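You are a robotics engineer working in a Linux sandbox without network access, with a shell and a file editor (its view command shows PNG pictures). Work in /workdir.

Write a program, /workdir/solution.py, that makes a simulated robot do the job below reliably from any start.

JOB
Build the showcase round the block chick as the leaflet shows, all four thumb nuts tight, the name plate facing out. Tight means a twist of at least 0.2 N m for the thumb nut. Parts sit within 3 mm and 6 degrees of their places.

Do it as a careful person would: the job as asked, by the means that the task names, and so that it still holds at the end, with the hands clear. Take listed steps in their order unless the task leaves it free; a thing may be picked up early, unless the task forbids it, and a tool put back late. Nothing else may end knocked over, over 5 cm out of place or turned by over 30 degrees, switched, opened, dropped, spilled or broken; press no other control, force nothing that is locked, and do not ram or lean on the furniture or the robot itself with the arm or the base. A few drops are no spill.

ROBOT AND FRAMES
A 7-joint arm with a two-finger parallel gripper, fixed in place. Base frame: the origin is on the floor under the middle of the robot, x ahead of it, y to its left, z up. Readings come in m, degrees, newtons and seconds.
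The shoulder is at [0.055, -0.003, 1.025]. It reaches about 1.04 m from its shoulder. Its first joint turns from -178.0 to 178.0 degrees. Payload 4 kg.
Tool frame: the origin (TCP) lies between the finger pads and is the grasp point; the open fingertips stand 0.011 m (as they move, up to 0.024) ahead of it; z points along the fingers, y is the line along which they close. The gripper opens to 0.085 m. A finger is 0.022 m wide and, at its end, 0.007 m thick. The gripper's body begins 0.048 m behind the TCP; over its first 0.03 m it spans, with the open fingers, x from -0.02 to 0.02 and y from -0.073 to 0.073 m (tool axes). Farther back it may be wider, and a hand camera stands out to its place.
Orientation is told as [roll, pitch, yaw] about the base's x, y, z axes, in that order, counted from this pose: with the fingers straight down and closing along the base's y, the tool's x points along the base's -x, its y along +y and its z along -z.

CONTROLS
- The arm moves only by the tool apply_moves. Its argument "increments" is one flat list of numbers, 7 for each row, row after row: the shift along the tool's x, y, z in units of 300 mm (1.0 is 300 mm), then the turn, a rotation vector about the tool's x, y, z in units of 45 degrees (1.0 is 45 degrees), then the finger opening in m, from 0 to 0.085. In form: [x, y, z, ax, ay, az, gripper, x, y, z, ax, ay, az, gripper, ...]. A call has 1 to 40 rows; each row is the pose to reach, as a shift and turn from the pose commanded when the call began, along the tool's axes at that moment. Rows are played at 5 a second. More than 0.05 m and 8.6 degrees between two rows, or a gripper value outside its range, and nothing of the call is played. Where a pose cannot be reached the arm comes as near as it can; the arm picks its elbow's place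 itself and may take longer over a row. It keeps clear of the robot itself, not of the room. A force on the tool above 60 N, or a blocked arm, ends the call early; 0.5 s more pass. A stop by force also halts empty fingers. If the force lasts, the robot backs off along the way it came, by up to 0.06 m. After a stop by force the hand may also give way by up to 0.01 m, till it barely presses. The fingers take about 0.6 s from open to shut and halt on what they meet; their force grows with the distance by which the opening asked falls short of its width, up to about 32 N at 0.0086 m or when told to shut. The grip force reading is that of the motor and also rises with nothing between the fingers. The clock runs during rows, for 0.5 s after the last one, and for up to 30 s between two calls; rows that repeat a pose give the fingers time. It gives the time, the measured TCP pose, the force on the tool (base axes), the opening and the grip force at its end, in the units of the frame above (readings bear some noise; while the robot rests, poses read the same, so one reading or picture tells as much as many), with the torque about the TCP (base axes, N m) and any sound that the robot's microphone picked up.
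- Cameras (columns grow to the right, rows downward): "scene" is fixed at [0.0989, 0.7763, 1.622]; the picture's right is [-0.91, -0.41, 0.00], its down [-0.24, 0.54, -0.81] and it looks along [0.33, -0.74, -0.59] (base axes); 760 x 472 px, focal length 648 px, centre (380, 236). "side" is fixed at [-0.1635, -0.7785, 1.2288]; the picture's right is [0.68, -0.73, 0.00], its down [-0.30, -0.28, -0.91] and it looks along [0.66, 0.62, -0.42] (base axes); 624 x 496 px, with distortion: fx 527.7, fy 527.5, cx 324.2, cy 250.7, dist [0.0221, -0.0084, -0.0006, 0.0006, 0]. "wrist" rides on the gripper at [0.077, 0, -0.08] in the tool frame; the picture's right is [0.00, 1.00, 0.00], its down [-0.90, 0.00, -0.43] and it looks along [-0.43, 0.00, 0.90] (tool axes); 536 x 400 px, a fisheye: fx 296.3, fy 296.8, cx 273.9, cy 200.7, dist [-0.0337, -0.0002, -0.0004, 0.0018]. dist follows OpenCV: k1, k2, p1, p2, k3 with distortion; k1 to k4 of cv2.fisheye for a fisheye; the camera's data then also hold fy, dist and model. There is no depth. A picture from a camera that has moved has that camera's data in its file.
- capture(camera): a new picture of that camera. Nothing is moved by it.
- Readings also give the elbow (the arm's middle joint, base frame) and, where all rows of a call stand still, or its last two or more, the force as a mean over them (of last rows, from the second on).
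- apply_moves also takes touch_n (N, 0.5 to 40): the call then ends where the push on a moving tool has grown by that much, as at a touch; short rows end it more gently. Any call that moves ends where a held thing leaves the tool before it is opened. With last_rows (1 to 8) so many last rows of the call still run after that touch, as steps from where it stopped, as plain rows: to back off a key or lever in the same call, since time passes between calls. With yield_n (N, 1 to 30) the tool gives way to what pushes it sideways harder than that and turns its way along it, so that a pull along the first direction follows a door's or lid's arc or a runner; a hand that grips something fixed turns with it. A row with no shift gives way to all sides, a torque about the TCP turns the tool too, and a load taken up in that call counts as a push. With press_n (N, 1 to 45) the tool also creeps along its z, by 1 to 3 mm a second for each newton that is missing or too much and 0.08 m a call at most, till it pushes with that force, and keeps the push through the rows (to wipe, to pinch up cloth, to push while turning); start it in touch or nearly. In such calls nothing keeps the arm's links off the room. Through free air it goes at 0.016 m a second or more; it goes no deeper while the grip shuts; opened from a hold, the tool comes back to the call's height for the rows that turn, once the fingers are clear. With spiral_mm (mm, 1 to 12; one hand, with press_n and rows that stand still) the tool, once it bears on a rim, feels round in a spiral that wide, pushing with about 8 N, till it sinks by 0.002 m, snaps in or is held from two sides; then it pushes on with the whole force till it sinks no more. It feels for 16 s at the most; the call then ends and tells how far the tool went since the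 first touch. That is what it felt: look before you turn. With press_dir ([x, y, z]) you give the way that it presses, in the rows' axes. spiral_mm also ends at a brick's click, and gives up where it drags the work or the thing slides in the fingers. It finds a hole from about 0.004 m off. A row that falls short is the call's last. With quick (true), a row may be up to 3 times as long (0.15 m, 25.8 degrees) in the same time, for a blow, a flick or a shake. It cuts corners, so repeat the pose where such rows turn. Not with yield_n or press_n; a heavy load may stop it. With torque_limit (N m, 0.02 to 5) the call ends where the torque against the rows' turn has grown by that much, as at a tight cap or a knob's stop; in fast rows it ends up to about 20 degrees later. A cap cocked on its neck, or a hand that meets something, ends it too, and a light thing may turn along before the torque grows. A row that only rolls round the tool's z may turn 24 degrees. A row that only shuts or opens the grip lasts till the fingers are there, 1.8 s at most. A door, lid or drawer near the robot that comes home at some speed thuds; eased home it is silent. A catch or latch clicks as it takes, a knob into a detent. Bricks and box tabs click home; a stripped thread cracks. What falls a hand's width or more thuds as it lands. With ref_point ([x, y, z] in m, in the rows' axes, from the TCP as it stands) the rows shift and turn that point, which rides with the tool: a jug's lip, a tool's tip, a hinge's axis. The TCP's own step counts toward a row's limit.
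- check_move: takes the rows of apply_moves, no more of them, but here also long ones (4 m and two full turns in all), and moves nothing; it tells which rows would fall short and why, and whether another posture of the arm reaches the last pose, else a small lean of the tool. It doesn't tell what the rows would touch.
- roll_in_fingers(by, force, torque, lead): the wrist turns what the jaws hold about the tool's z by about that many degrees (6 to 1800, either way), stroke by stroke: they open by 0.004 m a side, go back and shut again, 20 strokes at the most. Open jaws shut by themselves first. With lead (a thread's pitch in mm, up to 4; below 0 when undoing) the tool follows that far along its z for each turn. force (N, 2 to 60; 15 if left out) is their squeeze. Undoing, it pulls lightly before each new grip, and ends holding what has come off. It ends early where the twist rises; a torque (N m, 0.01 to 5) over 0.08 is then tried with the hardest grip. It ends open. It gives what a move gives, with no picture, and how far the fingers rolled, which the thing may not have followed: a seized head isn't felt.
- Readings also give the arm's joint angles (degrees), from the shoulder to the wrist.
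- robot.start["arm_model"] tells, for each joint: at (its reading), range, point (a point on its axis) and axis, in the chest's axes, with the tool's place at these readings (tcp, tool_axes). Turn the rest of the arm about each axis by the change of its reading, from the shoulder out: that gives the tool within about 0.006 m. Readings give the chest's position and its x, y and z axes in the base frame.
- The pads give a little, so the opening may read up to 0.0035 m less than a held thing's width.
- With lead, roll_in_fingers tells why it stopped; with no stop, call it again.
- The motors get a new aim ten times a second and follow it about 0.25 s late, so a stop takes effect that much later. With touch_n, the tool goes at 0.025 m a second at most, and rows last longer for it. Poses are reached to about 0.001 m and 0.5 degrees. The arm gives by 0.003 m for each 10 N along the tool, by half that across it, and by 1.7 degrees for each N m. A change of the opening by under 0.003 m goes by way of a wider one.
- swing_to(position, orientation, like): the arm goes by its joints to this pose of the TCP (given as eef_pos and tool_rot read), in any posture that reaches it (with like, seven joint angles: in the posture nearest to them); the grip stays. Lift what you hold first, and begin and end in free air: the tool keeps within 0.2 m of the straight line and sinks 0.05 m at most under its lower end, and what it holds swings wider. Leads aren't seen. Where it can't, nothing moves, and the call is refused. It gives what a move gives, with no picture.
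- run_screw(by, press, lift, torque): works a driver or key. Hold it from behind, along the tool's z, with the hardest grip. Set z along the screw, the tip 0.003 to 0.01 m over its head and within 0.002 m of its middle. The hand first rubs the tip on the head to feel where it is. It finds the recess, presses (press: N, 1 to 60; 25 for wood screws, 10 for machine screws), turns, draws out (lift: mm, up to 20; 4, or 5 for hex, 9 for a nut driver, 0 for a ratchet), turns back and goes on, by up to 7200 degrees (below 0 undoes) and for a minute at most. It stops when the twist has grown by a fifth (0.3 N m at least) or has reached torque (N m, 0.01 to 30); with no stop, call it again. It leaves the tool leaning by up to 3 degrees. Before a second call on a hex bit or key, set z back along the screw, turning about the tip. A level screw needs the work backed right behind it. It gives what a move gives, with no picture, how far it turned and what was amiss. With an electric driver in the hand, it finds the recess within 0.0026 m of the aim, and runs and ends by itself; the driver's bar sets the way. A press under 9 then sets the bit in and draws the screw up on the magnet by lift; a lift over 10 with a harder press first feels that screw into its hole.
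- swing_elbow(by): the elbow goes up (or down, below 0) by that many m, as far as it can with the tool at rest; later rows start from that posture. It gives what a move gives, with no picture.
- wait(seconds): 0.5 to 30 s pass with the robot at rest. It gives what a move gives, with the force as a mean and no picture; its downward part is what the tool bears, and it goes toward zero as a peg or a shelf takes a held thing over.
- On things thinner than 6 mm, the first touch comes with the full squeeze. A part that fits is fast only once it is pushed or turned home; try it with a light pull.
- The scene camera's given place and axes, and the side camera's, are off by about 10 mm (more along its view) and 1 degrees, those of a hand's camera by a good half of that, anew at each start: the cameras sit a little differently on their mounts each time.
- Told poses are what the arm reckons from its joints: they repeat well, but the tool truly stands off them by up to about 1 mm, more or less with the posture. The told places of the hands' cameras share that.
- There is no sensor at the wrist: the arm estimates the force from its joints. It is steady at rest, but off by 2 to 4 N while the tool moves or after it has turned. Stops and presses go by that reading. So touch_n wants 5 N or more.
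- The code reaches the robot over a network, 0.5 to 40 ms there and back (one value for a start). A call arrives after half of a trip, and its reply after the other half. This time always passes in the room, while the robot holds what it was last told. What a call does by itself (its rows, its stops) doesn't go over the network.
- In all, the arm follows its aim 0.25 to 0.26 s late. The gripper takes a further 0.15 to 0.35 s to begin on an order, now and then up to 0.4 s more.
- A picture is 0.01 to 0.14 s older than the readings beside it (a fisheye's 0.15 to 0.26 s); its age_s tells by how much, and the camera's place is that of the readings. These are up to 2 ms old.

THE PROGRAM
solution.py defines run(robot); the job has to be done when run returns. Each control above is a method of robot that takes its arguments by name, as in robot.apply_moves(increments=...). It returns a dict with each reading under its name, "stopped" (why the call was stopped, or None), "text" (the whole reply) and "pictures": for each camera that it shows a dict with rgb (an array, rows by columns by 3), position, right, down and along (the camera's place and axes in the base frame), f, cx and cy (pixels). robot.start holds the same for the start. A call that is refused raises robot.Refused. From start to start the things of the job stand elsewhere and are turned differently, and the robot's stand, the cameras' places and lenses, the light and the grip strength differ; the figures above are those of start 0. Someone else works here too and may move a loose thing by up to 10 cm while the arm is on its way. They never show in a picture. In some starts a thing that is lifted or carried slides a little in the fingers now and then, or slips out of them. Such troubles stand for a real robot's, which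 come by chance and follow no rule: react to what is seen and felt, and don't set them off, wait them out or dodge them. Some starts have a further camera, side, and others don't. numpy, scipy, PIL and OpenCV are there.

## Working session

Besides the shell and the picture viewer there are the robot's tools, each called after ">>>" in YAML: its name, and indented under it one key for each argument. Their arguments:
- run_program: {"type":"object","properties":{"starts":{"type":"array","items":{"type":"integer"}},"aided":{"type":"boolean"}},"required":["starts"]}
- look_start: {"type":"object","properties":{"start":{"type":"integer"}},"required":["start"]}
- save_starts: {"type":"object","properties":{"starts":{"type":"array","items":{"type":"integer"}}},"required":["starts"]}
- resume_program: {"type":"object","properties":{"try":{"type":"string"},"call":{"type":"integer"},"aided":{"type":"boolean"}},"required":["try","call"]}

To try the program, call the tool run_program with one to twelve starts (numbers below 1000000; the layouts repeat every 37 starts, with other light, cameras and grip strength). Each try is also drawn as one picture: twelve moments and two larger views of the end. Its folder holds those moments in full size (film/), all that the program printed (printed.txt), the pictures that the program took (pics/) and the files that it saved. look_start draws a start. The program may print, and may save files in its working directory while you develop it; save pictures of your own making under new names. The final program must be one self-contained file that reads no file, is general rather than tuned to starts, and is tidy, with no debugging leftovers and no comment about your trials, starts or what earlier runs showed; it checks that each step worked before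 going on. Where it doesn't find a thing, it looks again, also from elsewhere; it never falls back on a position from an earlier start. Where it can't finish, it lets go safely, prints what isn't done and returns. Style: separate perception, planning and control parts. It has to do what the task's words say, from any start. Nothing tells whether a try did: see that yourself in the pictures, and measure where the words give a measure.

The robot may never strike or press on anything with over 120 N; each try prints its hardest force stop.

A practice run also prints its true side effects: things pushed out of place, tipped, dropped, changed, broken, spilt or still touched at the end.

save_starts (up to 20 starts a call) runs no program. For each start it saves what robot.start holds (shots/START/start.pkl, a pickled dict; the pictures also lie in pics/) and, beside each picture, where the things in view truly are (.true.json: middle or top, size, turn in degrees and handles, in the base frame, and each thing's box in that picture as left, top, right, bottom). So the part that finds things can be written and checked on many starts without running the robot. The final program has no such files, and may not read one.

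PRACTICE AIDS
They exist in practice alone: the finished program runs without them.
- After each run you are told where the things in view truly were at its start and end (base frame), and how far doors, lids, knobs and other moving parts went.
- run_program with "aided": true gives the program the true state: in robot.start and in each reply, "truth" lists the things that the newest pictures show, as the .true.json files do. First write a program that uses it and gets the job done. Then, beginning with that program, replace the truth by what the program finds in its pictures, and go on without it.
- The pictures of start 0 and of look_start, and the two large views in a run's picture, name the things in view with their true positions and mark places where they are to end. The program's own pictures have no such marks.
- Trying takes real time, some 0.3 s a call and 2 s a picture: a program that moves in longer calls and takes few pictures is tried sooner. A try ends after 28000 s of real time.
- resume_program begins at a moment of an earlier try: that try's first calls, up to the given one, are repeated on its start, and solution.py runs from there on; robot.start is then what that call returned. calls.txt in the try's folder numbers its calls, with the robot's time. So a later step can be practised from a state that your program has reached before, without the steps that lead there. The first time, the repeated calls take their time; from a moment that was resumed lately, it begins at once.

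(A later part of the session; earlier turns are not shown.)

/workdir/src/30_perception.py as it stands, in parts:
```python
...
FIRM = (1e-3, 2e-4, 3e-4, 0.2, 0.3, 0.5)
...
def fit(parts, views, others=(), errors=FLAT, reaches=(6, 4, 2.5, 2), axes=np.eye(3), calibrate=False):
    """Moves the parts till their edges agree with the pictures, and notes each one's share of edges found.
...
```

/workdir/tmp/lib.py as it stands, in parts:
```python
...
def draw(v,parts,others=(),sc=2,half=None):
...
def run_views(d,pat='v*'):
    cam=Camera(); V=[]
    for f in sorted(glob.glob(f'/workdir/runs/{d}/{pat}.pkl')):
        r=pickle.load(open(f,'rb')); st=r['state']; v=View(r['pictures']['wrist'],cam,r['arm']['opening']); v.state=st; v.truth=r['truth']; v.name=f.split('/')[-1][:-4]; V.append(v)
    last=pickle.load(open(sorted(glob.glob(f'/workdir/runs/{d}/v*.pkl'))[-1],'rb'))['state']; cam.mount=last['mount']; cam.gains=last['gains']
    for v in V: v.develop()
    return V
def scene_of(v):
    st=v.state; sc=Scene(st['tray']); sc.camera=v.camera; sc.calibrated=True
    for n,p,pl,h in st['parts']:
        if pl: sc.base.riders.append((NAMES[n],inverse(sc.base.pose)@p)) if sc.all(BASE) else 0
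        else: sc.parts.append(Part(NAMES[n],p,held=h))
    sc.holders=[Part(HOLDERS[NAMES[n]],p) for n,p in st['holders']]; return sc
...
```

View /workdir/tmp/m.png

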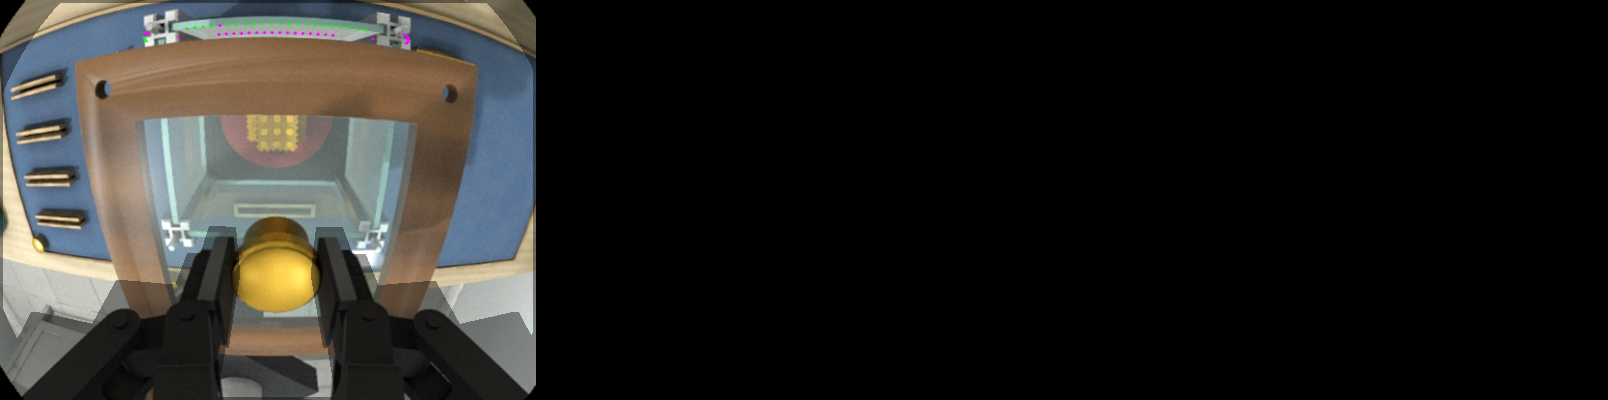

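```bash
cd /workdir; python3 - <<'E'
p='/workdir/tmp/lib.py'; s=open(p).read()
s=s.replace("    for n,p,pl,h in st['parts']:\n","    for n,p,pl,h in sorted(st['parts'],key=lambda r:r[2]):\n")
open(p,'w').write(s)
E
OMP_NUM_THREADS=1 python3 tmp/a5.py | cut -c1-200; cp tmp/m.png tmp/m1.png
cat > tmp/a6.py <<'E'
exec(open('tmp/lib.py').read())
ims=[]
for d,n in (('010_start29','v016'),('011_start20','v016'),('010_start8','v021'),('011_start33','v053')):
    v=run_views(d,n+'*')[0]; sc=scene_of(v); part=[p for p in sc.parts if p.held][0]; fit([part],[v],(),FIRM,(5,3,2,2),v.state['tool'][:3,:3])
    ims.append(draw(v,[part],sc=3,half=200))
m=cv2.imread('tmp/m1.png'); top=np.hstack(ims); cv2.imwrite('tmp/m.png',np.vstack([top,m[:,:1600]]))
E
OMP_NUM_THREADS=1 python3 tmp/a6.py
```

```text
start33 v036_check [] q0.70/437 [1.7 1. ] [1.3 0.4] off 0.23 bas 132/177 tur 62/62 pos 17/51 pos 37/55 chi 55/92
start33 v038_aim ['pane'] q0.80/563 [-0.6 -0.1] [-0.1  0.1] off 0.27 bas 181/212 tur 72/72 pos 51/56 pos 35/54 pos 21/31 pos 47/52 chi 44/86
start33 v039_check [] q0.76/596 [ 0.7 -0.4] [-0.  -0.4] off 0.33 bas 156/188 tur 58/59 pos 26/57 pos 53/55 pos 30/50 pos 44/54 pan 39/50 chi 41/83
start33 v041_aim ['pane'] q0.81/608 [ 0.6 -0.2] [ 0.2 -0.2] off 0.30 bas 171/202 tur 72/72 pos 53/58 pos 22/33 pos 38/53 pos 47/52 pan 36/50 chi 52/88
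start33 v042_check [] q0.66/659 [0.2 0.2] [ 0.2 -0.2] off 0.32 bas 152/201 tur 59/59 pos 12/57 pos 21/49 pos 38/55 pos 42/53 pan 40/50 pan 14/50 chi 52/83
start33 v044_aim ['pane'] q0.73/674 [-0.1  0.3] [-0.5  0.4] off 0.24 bas 159/213 tur 71/72 pos 19/52 pos 34/53 pos 33/58 pos 23/31 pan 50/60 pan 38/50 chi 62/85
start33 v045_check [] q0.75/703 [ 0.5 -0.6] [-0.3 -0. ] off 0.22 bas 193/218 tur 57/59 pos 16/54 pos 41/51 pos 21/56 pos 45/48 pan 38/38 pan 40/50 pan 38/50 chi 40/79
start33 v047_aim ['pane'] q0.74/603 [ 1.1 -1.8] [ 0.9 -1.6] off 0.27 bas 102/181 tur 72/72 pos 30/53 pos 44/46 pos 35/51 pan 50/50 pan 39/39 pan 50/60 chi 24/51
start33 v048_check [] q0.67/708 [0.3 1.1] [ 0.3 -0.2] off 0.29 bas 90/146 tur 66/66 pos 26/53 pos 54/54 pos 24/51 pos 23/48 pan 37/50 pan 23/23 pan 39/60 pan 34/60 chi 57/96
start33 v050_aim ['lid'] q0.66/234 [0.4 1.7] [0.1 1.6] off 0.79 bas 18/46 pos 51/54 pos 34/54 pan 34/60 pan 10/10 pan 10/10
start33 v051_check [] q0.76/161 [ 0.2 -0.5] [-1.5  0.6] off 0.34 bas 28/34 lid 95/127
start33 v053_aim ['nut'] q0.30/155 [-1.3  0.2] [-2.   0.4] off 0.18 bas 11/42 lid 36/113
start33 v067_aim ['nut'] q0.65/156 [-1.2  0.7] [-1.4  0.5] off 0.29 bas 24/42 lid 76/114
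start20 v036_check [] q0.78/434 [0.8 0.3] [ 1.2 -0.3] off 0.27 bas 150/174 tur 61/63 pos 29/52 pos 51/52 chi 48/92
start20 v038_aim ['pane'] q0.73/553 [ 0.9 -0.3] [ 1.7 -0.6] off 0.26 bas 174/200 tur 72/72 pos 53/58 pos 12/31 pos 30/51 pos 28/53 chi 35/88
start20 v039_check [] q0.80/622 [0.6 0.3] [ 0.6 -0.6] off 0.37 bas 175/206 tur 60/60 pos 31/58 pos 28/46 pos 35/51 pos 55/55 pan 60/60 chi 47/86
start20 v041_aim ['pane'] q0.80/621 [ 1.3 -0.1] [ 1.5 -0.7] off 0.30 bas 165/214 tur 71/72 pos 48/54 pos 46/58 pos 22/33 pos 40/53 pan 49/50 chi 51/87
start20 v042_check [] q0.70/636 [-1.4  0.6] [ 0.1 -0.5] off 0.29 bas 159/182 tur 58/59 pos 41/55 pos 30/58 pos 20/45 pos 49/52 pan 50/50 pan 0/60 chi 43/86
start20 v044_aim ['pane'] q0.73/690 [ 0.7 -0.5] [ 0.5 -1.2] off 0.32 bas 172/222 tur 72/72 pos 48/57 pos 37/54 pos 30/53 pos 32/33 pan 44/50 pan 2/60 chi 64/89
start20 v045_check [] q0.69/682 [0.5 0.5] [ 0.6 -0.7] off 0.30 bas 130/187 tur 59/59 pos 30/57 pos 31/55 pos 27/52 pos 44/48 pan 40/50 pan 50/50 pan 11/40 chi 55/84
start20 v047_aim ['pane'] q0.70/730 [ 0.9 -1.3] [ 0.7 -1.5] off 0.29 bas 127/225 tur 72/72 pos 35/53 pos 36/52 pos 4/24 pos 56/57 pan 50/50 pan 60/60 pan 7/50 chi 63/87
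start20 v048_check [] q0.69/738 [0.7 0.3] [0.5 0.1] off 0.35 bas 124/210 tur 59/60 pos 37/55 pos 24/53 pos 35/48 pos 34/57 pan 40/50 pan 60/60 pan 42/50 pan 1/11 chi 50/84
start20 v054_aim ['lid'] q0.52/215 [ 1.6 -0.8] [ 1.3 -0.6] off 0.21 bas 9/48 pos 21/43 pos 39/44 pan 10/10 pan 31/60 pan 0/10
```

View /workdir/tmp/m.png

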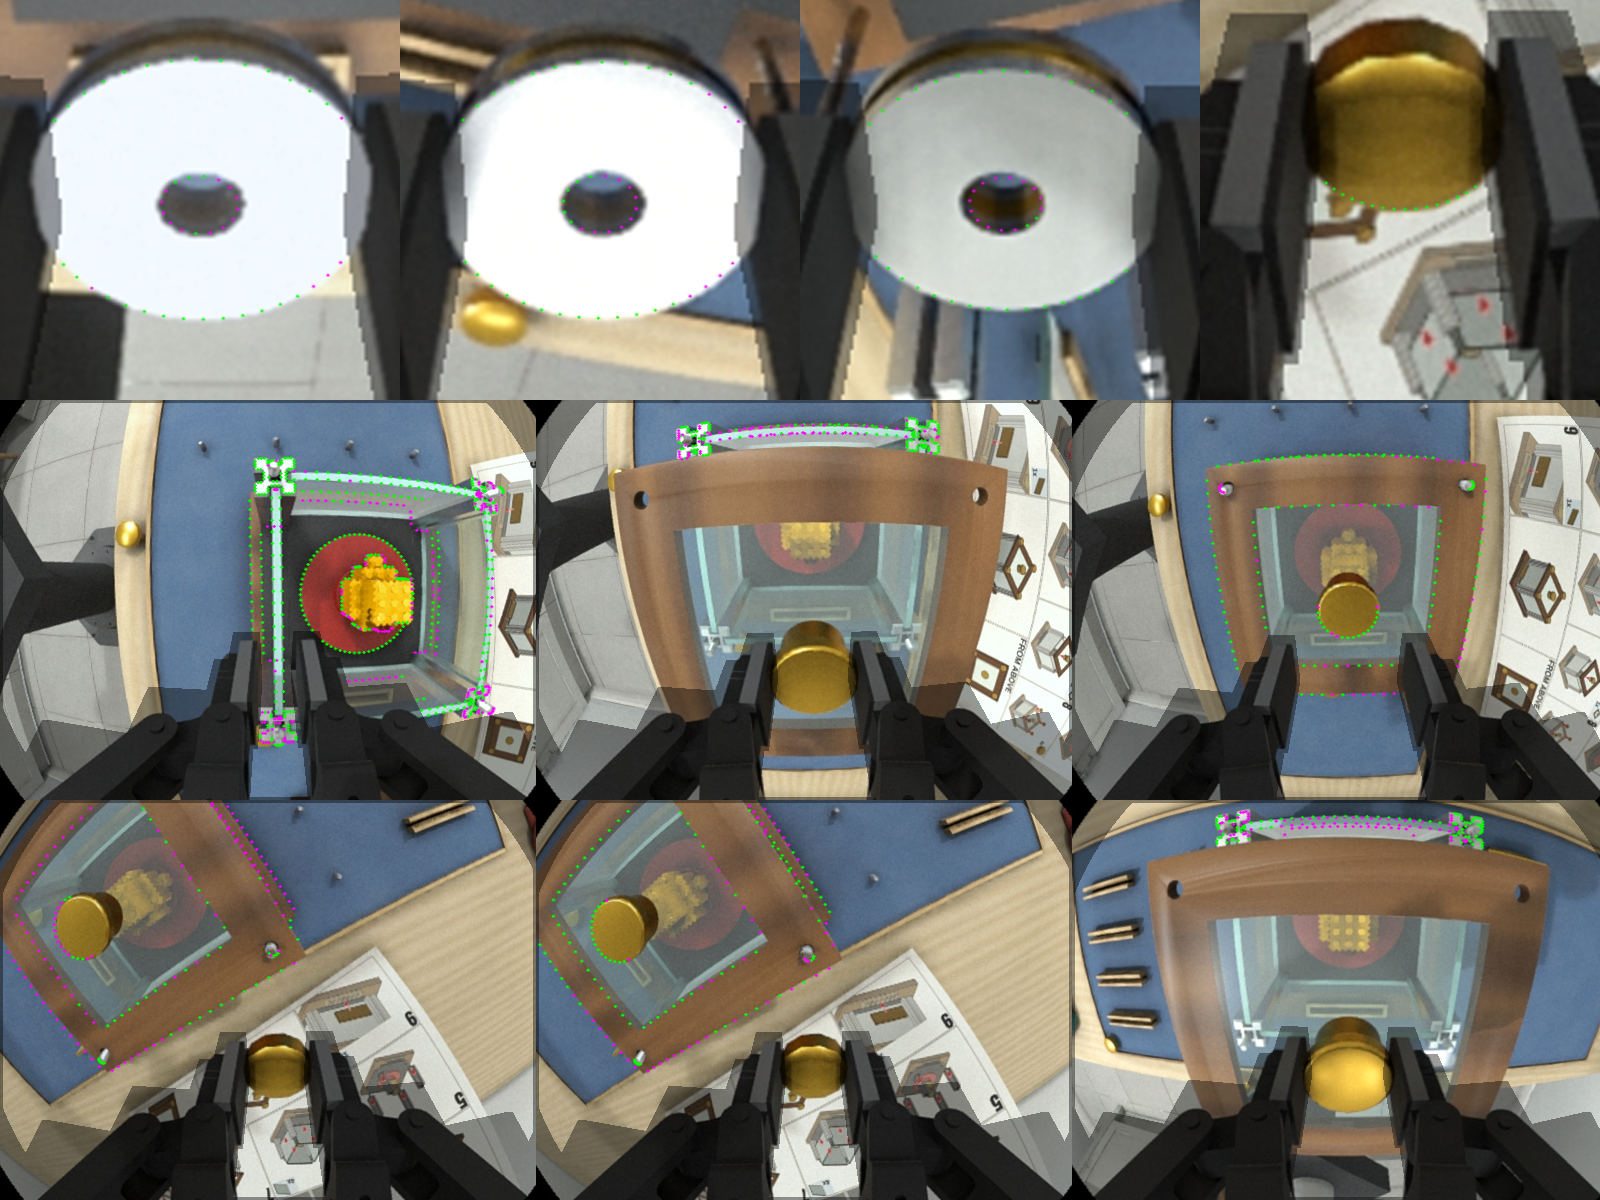

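```bash
cd /workdir; ls -la src tmp runs; wc -l src/*; cat src/10_geometry.py src/20_models.py
```

```text
runs:
total 104
drwxr-xr-x 26 agent agent 4096 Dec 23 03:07 .
drwxr-xr-x  9 agent agent 4096 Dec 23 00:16 ..
drwxr-xr-x  4 agent agent 4096 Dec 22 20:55 003_start0
drwxr-xr-x  4 agent agent 4096 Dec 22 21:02 004_start36
drwxr-xr-x  4 agent agent 4096 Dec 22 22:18 005_start36
drwxr-xr-x  4 agent agent 4096 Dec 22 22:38 006_start36
drwxr-xr-x  4 agent agent 4096 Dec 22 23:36 007_start36
drwxr-xr-x  4 agent agent 4096 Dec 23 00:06 008_start13
drwxr-xr-x  4 agent agent 4096 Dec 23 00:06 008_start14
drwxr-xr-x  4 agent agent 4096 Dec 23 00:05 008_start15
drwxr-xr-x  4 agent agent 4096 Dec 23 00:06 008_start2
drwxr-xr-x  4 agent agent 4096 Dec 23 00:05 008_start29
drwxr-xr-x  4 agent agent 4096 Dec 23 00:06 008_start30
drwxr-xr-x  4 agent agent 4096 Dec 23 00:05 008_start35
drwxr-xr-x  4 agent agent 4096 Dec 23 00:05 008_start8
drwxr-xr-x  4 agent agent 4096 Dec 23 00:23 009_start0
drwxr-xr-x  4 agent agent 4096 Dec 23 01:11 010_start1
drwxr-xr-x  4 agent agent 4096 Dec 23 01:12 010_start13
drwxr-xr-x  4 agent agent 4096 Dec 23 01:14 010_start29
drwxr-xr-x  4 agent agent 4096 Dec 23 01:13 010_start8
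drwxr-xr-x  4 agent agent 4096 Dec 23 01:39 011_start20
drwxr-xr-x  4 agent agent 4096 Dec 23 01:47 011_start33
drwxr-xr-x  4 agent agent 4096 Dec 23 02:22 011_start5
drwxr-xr-x  4 agent agent 4096 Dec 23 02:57 011_start8
drwxr-xr-x  4 agent agent 4096 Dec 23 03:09 012_start20
drwxr-xr-x  4 agent agent 4096 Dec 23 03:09 012_start5

src:
total 96
drwxr-xr-x 2 agent agent  4096 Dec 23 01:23 .
drwxr-xr-x 9 agent agent  4096 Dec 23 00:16 ..
-rw-r--r-- 1 agent agent  2403 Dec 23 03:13 10_geometry.py
-rw-r--r-- 1 agent agent 11788 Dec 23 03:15 20_models.py
-rw-r--r-- 1 agent agent 16907 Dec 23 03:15 30_perception.py
-rw-r--r-- 1 agent agent  9180 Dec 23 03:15 35_scene.py
-rw-r--r-- 1 agent agent 15323 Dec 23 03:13 40_planning.py
-rw-r--r-- 1 agent agent  5486 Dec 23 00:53 50_control.py
-rw-r--r-- 1 agent agent 15163 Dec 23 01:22 60_job.py

tmp:
total 23844
drwxr-xr-x 3 agent agent    4096 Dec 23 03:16 .
drwxr-xr-x 9 agent agent    4096 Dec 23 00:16 ..
-rw-r--r-- 1 agent agent     190 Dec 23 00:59 a.txt
-rw-r--r-- 1 agent agent     326 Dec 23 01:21 a1.py
-rw-r--r-- 1 agent agent     829 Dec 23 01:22 a2.py
-rw-r--r-- 1 agent agent     409 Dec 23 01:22 a3.py
-rw-r--r-- 1 agent agent    1393 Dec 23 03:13 a4.py
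-rw-r--r-- 1 agent agent    1236 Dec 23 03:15 a5.py
-rw-r--r-- 1 agent agent     433 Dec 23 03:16 a6.py
-rw-r--r-- 1 agent agent     231 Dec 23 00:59 b.txt
-rw-r--r-- 1 agent agent    1648 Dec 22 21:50 ba.py
-rw-r--r-- 1 agent agent     731 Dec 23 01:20 brief.py
-rwxr-xr-x 1 agent agent     214 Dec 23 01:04 build.sh
-rw-r--r-- 1 agent agent    1353 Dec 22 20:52 cam.py
-rw-r--r-- 1 agent agent    5635 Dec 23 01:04 hook.py
-rw-r--r-- 1 agent agent 1345514 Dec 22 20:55 l.png
-rw-r--r-- 1 agent agent     699 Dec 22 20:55 leaf.py
-rw-r--r-- 1 agent agent    5611 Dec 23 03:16 lib.py
-rw-r--r-- 1 agent agent 2761216 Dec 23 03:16 m.png
-rw-r--r-- 1 agent agent 4296949 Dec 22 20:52 m0.png
-rw-r--r-- 1 agent agent 2078047 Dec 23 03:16 m1.png
-rw-r--r-- 1 agent agent 2272702 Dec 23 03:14 m2.png
-rw-r--r-- 1 agent agent 3313963 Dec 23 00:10 m29.png
-rw-r--r-- 1 agent agent    2301 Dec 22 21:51 meas.py
-rw-r--r-- 1 agent agent    2946 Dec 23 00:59 mock.py
-rw-r--r-- 1 agent agent     916 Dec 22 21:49 mos.py
-rw-r--r-- 1 agent agent     176 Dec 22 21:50 mount36.npy
-rw-r--r-- 1 agent agent    1078 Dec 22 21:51 o.py
-rw-r--r-- 1 agent agent    1064 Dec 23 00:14 orth.py
-rw-r--r-- 1 agent agent 3242912 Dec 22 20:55 p.png
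-rwxr-xr-x 1 agent agent     194 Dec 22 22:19 pr.sh
-rw-r--r-- 1 agent agent 1996680 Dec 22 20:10 scene.png
-rw-r--r-- 1 agent agent     300 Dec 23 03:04 show.py
-rw-r--r-- 1 agent agent 1695084 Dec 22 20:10 side.png
drwxr-xr-x 2 agent agent    4096 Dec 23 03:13 src_v1
-rw-r--r-- 1 agent agent     648 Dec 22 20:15 summ.py
-rw-r--r-- 1 agent agent     984 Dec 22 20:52 summ2.py
-rw-r--r-- 1 agent agent    5439 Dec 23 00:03 t.py
-rw-r--r-- 1 agent agent    1059 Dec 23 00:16 t1.py
-rw-r--r-- 1 agent agent    2387 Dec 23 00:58 t10.py
-rw-r--r-- 1 agent agent    1077 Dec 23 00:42 t11.py
-rw-r--r-- 1 agent agent     865 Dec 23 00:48 t12.py
-rw-r--r-- 1 agent agent     285 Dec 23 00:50 t13.py
-rw-r--r-- 1 agent agent     561 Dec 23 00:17 t2.py
-rw-r--r-- 1 agent agent    1945 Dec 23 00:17 t3.py
-rw-r--r-- 1 agent agent     444 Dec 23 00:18 t4.py
-rw-r--r-- 1 agent agent    1177 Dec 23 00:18 t5.py
-rw-r--r-- 1 agent agent    1941 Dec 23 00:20 t6.py
-rw-r--r-- 1 agent agent    1316 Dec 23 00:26 t7.py
-rw-r--r-- 1 agent agent     523 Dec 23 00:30 t8.py
-rw-r--r-- 1 agent agent     838 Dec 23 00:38 t9.py
-rw-r--r-- 1 agent agent    1065 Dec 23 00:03 trayfind.py
-rw-r--r-- 1 agent agent 1187473 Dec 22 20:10 wrist.png
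-rw-r--r-- 1 agent agent     468 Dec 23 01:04 x_short.py
-rw-r--r-- 1 agent agent    1148 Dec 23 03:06 x_track.py
-rw-r--r-- 1 agent agent     384 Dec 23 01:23 x_verbose.py
-rw-r--r-- 1 agent agent    1063 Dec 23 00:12 zoom.py
   85 src/10_geometry.py
  246 src/20_models.py
  328 src/30_perception.py
  185 src/35_scene.py
  305 src/40_planning.py
  116 src/50_control.py
  318 src/60_job.py
 1583 total
"""Builds the showcase round the block chick.

Sections: geometry, models of the parts and the hand, perception, planning, control, and the job.
Poses are 4 x 4 matrices in the base frame, in metres; angles are in degrees.
"""
from functools import lru_cache

import cv2
import numpy as np
from scipy.spatial import cKDTree
from scipy.spatial.transform import Rotation

MM = 0.001
UP = np.array([0.0, 0.0, 1.0])


# ======================================================================== geometry

def pose(position=(0, 0, 0), axes=np.eye(3)):
    result = np.eye(4)
    result[:3, :3], result[:3, 3] = axes, position
    return result


def about(axis, angle):
    """The turn about the x, y or z axis, as a pose."""
    first, second = {"x": (1, 2), "y": (2, 0), "z": (0, 1)}[axis]
    cos, sin, result = np.cos(np.radians(angle)), np.sin(np.radians(angle)), np.eye(4)
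    result[[first, first, second, second], [first, second, first, second]] = cos, -sin, sin, cos
    return result


def inverse(frame):
    return pose(-frame[:3, :3].T @ frame[:3, 3], frame[:3, :3].T)


def carry(frame, points):
    return np.asarray(points, float) @ frame[:3, :3].T + frame[:3, 3]


def shifted(frame, by):
    return pose(frame[:3, 3] + by, frame[:3, :3])


def raised(frame, by):
    return shifted(frame, by * UP)


def backed(frame, by):
    return shifted(frame, -by * frame[:3, 2])


def yaw_of(frame):
    """The turn about the vertical, taken from the y axis, which a lean about that axis leaves alone."""
    return np.degrees(np.arctan2(-frame[0, 1], frame[1, 1]))


def tilt_of(frame):
    return np.degrees(np.arccos(np.clip(frame[2, 2], -1, 1)))


def upright(position, yaw=0.0):
    return pose(position) @ about("z", yaw)


def distance(first, second):
    return np.linalg.norm(first[:3, 3] - second[:3, 3])


def turn_between(first, second):
    """The rotation vector that takes the first pose to the second, in the axes of the first."""
    return Rotation.from_matrix(first[:3, :3].T @ second[:3, :3]).as_rotvec(degrees=True)


def blend(first, second, share):
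    turn = Rotation.from_rotvec(share * turn_between(first, second), degrees=True).as_matrix()
    return pose(first[:3, 3] + share * (second[:3, 3] - first[:3, 3]), first[:3, :3] @ turn)


def wrap(angle):
    return (angle + 180) % 360 - 180


def ramp(value, zero, one):
    return np.clip((value - zero) / (one - zero), 0, 1)


# ======================================================================== models
# Figures are in mm. A part's frame has its origin in the middle of its underside; its front is -y.
# A solid is a row (x0, x1, y0, y1, z0, z1, round). An edge sample is a row of its point, the normals
# of its two faces, the colour mix that falls across it, and whether it also shows from above as a crease.

BRIGHT = np.array([0.33, 0.33, 0.33, 0.0])  # weights of red, green, blue and yellowness
WARM = np.array([0.7, 0.0, -0.7, 0.0])
RED = np.array([0.8, -0.4, -0.4, 0.0])
GOLD = np.array([0.0, 0.0, 0.0, 1.0])
MINT = np.array([-0.2, 0.8, -0.2, 0.0])
ANY = np.zeros(4)

ROD_PLACES = [(68, 68), (-68, 68), (-68, -68), (68, -68)]
ROD_TOP = 134
SLOT_Y = -96


def box(x0, x1, y0, y1, z0, z1):
    return [x0, x1, y0, y1, z0, z1, 0]


def slab(half_x, half_y, z0, z1, y=0):
    return box(-half_x, half_x, y - half_y, y + half_y, z0, z1)


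def disc(radius, z0, z1, x=0, y=0):
    return [x - radius, x + radius, y - radius, y + radius, z0, z1, 1]


def samples(points, first, second, mix, crease=False):
    columns = np.broadcast_arrays(np.asarray(points, float) * MM, first, second)
    return np.hstack([*columns, np.tile([*mix, crease], (len(points), 1))])


def circle(radius, x=0, y=0, count=32):
    """An outline, as points and outward normals."""
    angles = np.arange(count) * 2 * np.pi / count
    normals = np.stack([np.cos(angles), np.sin(angles)], 1)
    return normals * radius + (x, y), normals


def polygon(corners, step):
    points, normals = [], []
    for start, end in zip(np.array(corners, float), np.roll(corners, -1, 0)):
        length = np.linalg.norm(end - start)
        count = max(1, int(length / step))
        points += [start + (end - start) * (k + 1) / (count + 1) for k in range(count)]
        normals += [np.array([end[1] - start[1], start[0] - end[0]]) / length] * count
    return np.array(points), np.array(normals)


def rectangle(solid, step):
    x0, x1, y0, y1 = solid[:4]
    return polygon([(x0, y0), (x1, y0), (x1, y1), (x0, y1)], step)


def sides(xs, ys, axis):
    """Two opposite sides of a rectangle, which face along the axis."""
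    points = np.array([(x, y) for x in xs for y in ys])
    return points, np.sign(points) * axis


def fourfold(corners, step):
    turns = ([[1, 0], [0, 1]], [[0, 1], [-1, 0]], [[-1, 0], [0, -1]], [[0, -1], [1, 0]])
    return polygon(np.vstack([np.array(corners) @ turn for turn in turns]), step)


def edge(outline, height, mix, face=1, crease=False, hole=False):
    """The samples of an outline at a height, as the edge of a face that looks up (1) or down (-1)."""
    points, normals = (np.pad(values, ((0, 0), (0, 1))) for values in outline)
    return samples(points + height * UP, face * UP, -normals if hole else normals, mix, crease)


def prism(outline, bottom, top, mix, hole=False):
    return np.vstack([edge(outline, top, mix, hole=hole), edge(outline, bottom, mix, face=-1, hole=hole)])


def uprights(solid, step, mix):
    heights = np.arange(solid[4] + step / 2, solid[5], step)
    return np.vstack([samples([(x, y, z) for z in heights], [sx, 0, 0], [0, sy, 0], mix)
                      for x, sx in zip(solid[0:2], (-1, 1)) for y, sy in zip(solid[2:4], (-1, 1))])


def block(solid, step, mix):
    return np.vstack([prism(rectangle(solid, step), solid[4], solid[5], mix), uprights(solid, step, mix)])


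def skin(solid, step=4):
    """Points on the top and the sides of a solid."""
    x0, x1, y0, y1, z0, z1, is_round = solid
    axes = [np.linspace(a, b, 2 + int((b - a) / step)) for a, b in ((x0, x1), (y0, y1), (z0, z1))]
    points = np.stack(np.meshgrid(*axes), -1).reshape(-1, 3)
    points = points[np.isin(points[:, 0], (x0, x1)) | np.isin(points[:, 1], (y0, y1)) | (points[:, 2] == z1)]
    if is_round:
        middle = np.array([x0 + x1, y0 + y1]) / 2
        offset = points[:, :2] - middle
        points[:, :2] = middle + offset * (np.abs(offset).max(1) / (np.hypot(*offset.T) + 1e-9))[:, None]
    return points * MM


def corners_of(boxes):
    return np.stack([boxes[:, (x, y, z)] for x in (0, 1) for y in (2, 3) for z in (4, 5)], 1)


def within(half_x, half_y, y=0):
    return lambda u, v: (abs(u) < half_x) & (abs(v - y) < half_y)


def border(inner_x, inner_y, width):
    return lambda u, v: within(inner_x + width, inner_y + width)(u, v) & ~within(inner_x, inner_y)(u, v)


def annulus(inner, outer):
    return lambda u, v: (np.hypot(u, v) >= inner) & (np.hypot(u, v) < outer)


class Shape:
    """What a thing is like: its solids, its edges, and the pattern of colours by which it is found.

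    pattern: rows (colour, height, weight, region). repeat: the turn after which it looks the same (0 if round).
    held_edges: those that show in the hand, if they differ. agreement: the least share of its edges that a true find has.
    marks: a colour and the points of its surface that have it; they tell its front from its other sides.
    """

    def __init__(self, name, solids, edges=(), pattern=(), repeat=360, held_edges=(), agreement=0.55,
                 marks=None, one_colour=False, clear=False):
        self.name, self.pattern, self.repeat, self.agreement = name, pattern, repeat, agreement
        self.marks, self.one_colour, self.clear = marks, one_colour, clear
        self.solids = np.array(solids, float) * ([MM] * 6 + [1])
        self.edges = np.vstack([np.zeros((0, 14)), *edges])
        self.held_edges = np.vstack(held_edges) if held_edges else self.edges
        self.skin = np.vstack([skin(solid) for solid in solids])
        self.corners = corners_of(self.solids).reshape(-1, 3)
        self.height = self.solids[:, 5].max()
        self.radius = np.hypot(self.skin[:, 0], self.skin[:, 1]).max()


TRAY_HALF = (390, 156)
MAT_OVER_TABLE = 9
TRAY = Shape(
    "tray",
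    [slab(394, 2, -9, 7, y) for y in (-158, 158)] + [box(x - 2, x + 2, -160, 160, -9, 7) for x in (-392, 392)],
    [prism(rectangle(slab(*TRAY_HALF, 0, 0), 14), 0, 6, WARM, hole=True)],
    [("blue", 0, 1, border(360, 126, 28)), ("blue", 0, -1, border(394, 160, 28))], repeat=180, agreement=0.4)

BASE = Shape(
    "base",
    [box(-88, 88, -108, 88, 0, 18), slab(79, 56.6, 18, 21), slab(56.6, 79, 18, 21), slab(40.5, 7.7, 18, 26, SLOT_Y),
     disc(4, 21, 41)] + [disc(2.5, 18, ROD_TOP, x, y) for x, y in ROD_PLACES],
    [prism(rectangle(box(-88, 88, -108, 88, 0, 0), 8), 0, 18, WARM),
     prism(fourfold([(56.6, -79), (56.6, -56.6), (79, -56.6)], 7), 18, 21, -WARM),
     edge(rectangle(slab(40.5, 7.7, 0, 0, SLOT_Y), 7), 26, BRIGHT, crease=True),
     edge(rectangle(slab(37, 3.2, 0, 0, SLOT_Y), 7), 26, BRIGHT, crease=True, hole=True)]
    + [edge(circle(2.5, x, y, 12), ROD_TOP, BRIGHT) for x, y in ROD_PLACES],
    [("dark", 20, 0.6, lambda u, v: within(76, 76)(u, v) & (np.hypot(u, v) > 50) & (np.minimum(abs(u), abs(v)) < 55)),
     ("brown", 20, 0.4, lambda u, v: within(86, 12, -94)(u, v) & (abs(u) > 44)),
     ("dark", 20, -0.5, border(82, 82, 16))])

BEARING = Shape(
    "bearing", [disc(21, 0, 10)],
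    [edge(circle(21, count=48), 10, BRIGHT, crease=True), edge(circle(4.7, count=16), 10, BRIGHT, crease=True, hole=True)],
    [("white", 10, 1, annulus(7, 19)), ("white", 10, -1, annulus(24, 30))], repeat=0)

TURNTABLE = Shape(
    "turntable", [disc(48, 0, 6), disc(22.6, 6, 18), disc(3, 18, 27)],
    [prism(circle(48, count=72), 0, 6, RED), edge(circle(3, count=12), 27, -RED)],
    [("red", 5, 1, annulus(24, 46)), ("red", 5, -1, annulus(52, 62))], repeat=0)

CHICK_YELLOW = [slab(12.8, 12.8, 30, 54), slab(12.4, 20.6, 5, 30), slab(20.4, 12.5, 5, 30), slab(4.5, 4.5, 14, 29, 24)]
CHICK_BEAK = slab(4, 4, 34, 43, -16)
CHICK = Shape(
    "chick", CHICK_YELLOW + [CHICK_BEAK, box(-12, 12, -20, 4, 0, 5)],
    [block(solid, 3, GOLD) for solid in CHICK_YELLOW] + [block(CHICK_BEAK, 2, RED)],
    [("gold", 20, 0.5, within(16, 16)), ("gold", 50, 0.5, within(11, 11)), ("gold", 20, -0.3, annulus(36, 44)),
     ("red", 38, 0.3, within(4, 4, -16))], agreement=0.5, one_colour=True,
    marks=("red", [(0, -16.5, 43.5), (0, -20.5, 38.5)]))

ROD_TIP = Shape("rod tip", [disc(2.5, -10, 0)], [edge(circle(2.5, count=32), 0, BRIGHT)], repeat=0)

POST_TOP = [edge(fourfold([(3.7, -10.2), (10.2, -10.2), (10.2, -3.7), (5.8, -3.7), (5.8, 3.7)], 2), 100, BRIGHT, crease=True),
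            edge(rectangle(slab(3.2, 3.2, 0, 0), 2.5), 100, BRIGHT, crease=True, hole=True)]
POST = Shape(
    "post", [slab(11, 11, 0, 100)], POST_TOP,
    [("white", 100, 1, lambda u, v: within(11, 11)(u, v) & (np.minimum(abs(u), abs(v)) > 3)),
     ("white", 100, -1, border(14, 14, 6)), ("blue", 0, 0.4, border(14, 14, 6))], repeat=90,
    held_edges=[*POST_TOP, uprights(slab(11, 11, 0, 60), 6, ANY),
                edge(fourfold([(4, -11), (11, -11), (11, -4)], 1.4), 0, ANY, face=-1)])

PANE_SIDES = sides(np.linspace(-57, 57, 20), (-2.2, 2.2), (0, 1))
PANE_ENDS = sides((-61.5, 61.5), np.linspace(-0.6, 0.6, 10), (1, 0))
PANE = Shape(
    "pane", [slab(61.5, 2, 0, 95)], [edge(PANE_SIDES, 95, MINT, crease=True), prism(PANE_ENDS, 0, 95, MINT)],
    [("mint", 95, 1, within(60, 2.1)), ("mint", 95, -1, border(63, 5, 5)), ("blue", 0, 0.4, border(63, 10, 15))],
    repeat=180, clear=True,
    held_edges=[edge(PANE_SIDES, 95, ANY, crease=True), edge(PANE_ENDS, 95, ANY, crease=True), edge(PANE_ENDS, 0, MINT, face=-1),
                uprights(slab(61.5, 2.2, 0, 80), 8, MINT)])

LID = Shape(
    "lid", [slab(82, 82, 0, 8.5), disc(13.5, 8.5, 24), disc(16, 24, 32)],
    [prism(rectangle(slab(82, 82, 0, 0), 8), 0, 8.5, WARM), edge(rectangle(slab(54, 54, 0, 0), 8), 8.5, WARM, crease=True, hole=True),
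     edge(circle(16), 32, GOLD)],
    [("brown", 8, 1, border(57, 57, 23)), ("brown", 8, -0.5, border(38, 38, 13)), ("brown", 8, -0.5, border(85, 85, 10))],
    repeat=90)

NUT = Shape(
    "nut", [disc(13.2, 0, 11), disc(8, 11, 14)],
    [edge(circle(13.8, count=56), 11.5, GOLD), edge(circle(12, count=24), 0, GOLD, face=-1)],
    [("gold", 4, 1, annulus(0, 11)), ("gold", 4, -1, annulus(19, 24))], repeat=0, agreement=0.45)

PLATE_EDGES = [edge(rectangle(slab(36, 2.3, 0, 0), 3), 27.5, GOLD), uprights(slab(36, 2.3, 8, 28), 2, GOLD)]
PLATE = Shape(
    "name plate", [slab(36, 2, 0, 28)], PLATE_EDGES,
    [("gold", 25, 1, within(35, 2.1)), ("gold", 25, -1, lambda u, v: within(42, 17)(u, v) & (abs(v) > 11))], repeat=180,
    held_edges=[*PLATE_EDGES, edge(rectangle(slab(34, 2.3, 0, 0), 3), 0, GOLD, face=-1)])

HOLDERS = {POST: Shape("stud", [disc(3, 0, 16)]), PANE: Shape("rack", [slab(43, 6.5, 0, 15)], clear=True),
           PLATE: Shape("rack", [slab(26, 6, 0, 6)], clear=True)}

WIDEST = 0.085
FINGER_HALF_WIDTH = 0.011
CAMERA_PLACE = np.array([0.077, 0.0, -0.08])
CAMERA_AXIS = np.array([-0.43, 0.0, 0.903])


def tip_lead(opening):
    """How far the fingertips stand ahead of the TCP."""
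    return np.interp(opening, [0, 0.027, 0.042, 0.06, 0.085], [0.024, 0.0234, 0.0218, 0.0185, 0.011])


@lru_cache
def hand_boxes(opening, shut_to):
    """The hand's half on the side of +y as it shuts, in the tool frame; the first four boxes are the finger."""
    inner, pad, tip, root = shut_to / 2 / MM, opening / 2 / MM, tip_lead(shut_to) / MM, tip_lead(opening) / MM
    return np.array([
        (-11, 11, inner, pad + 8, root - 18, tip), (-11, 11, inner, pad + 13, root - 38, tip - 18),
        (-14, 14, inner + 2, pad + 31, root - 58, tip - 38), (-20, 20, inner + 2, max(pad + 31, 64), -98, min(tip - 56, -40)),
        (-20, 20, 0, 45, -330, -48), (-38, 38, 0, 42, -330, -98), (-54, 0, 0, 24, -330, -80), (60, 104, 0, 22, -330, -78),
        (0, 60, 0, 22, -330, -98), (-42, 92, 0, 46, -330, -133)]) * MM


@lru_cache
def hand_corners(opening, shut_to):
    corners = corners_of(hand_boxes(opening, shut_to))
    return np.hstack([corners, corners * (1, -1, 1)])
```

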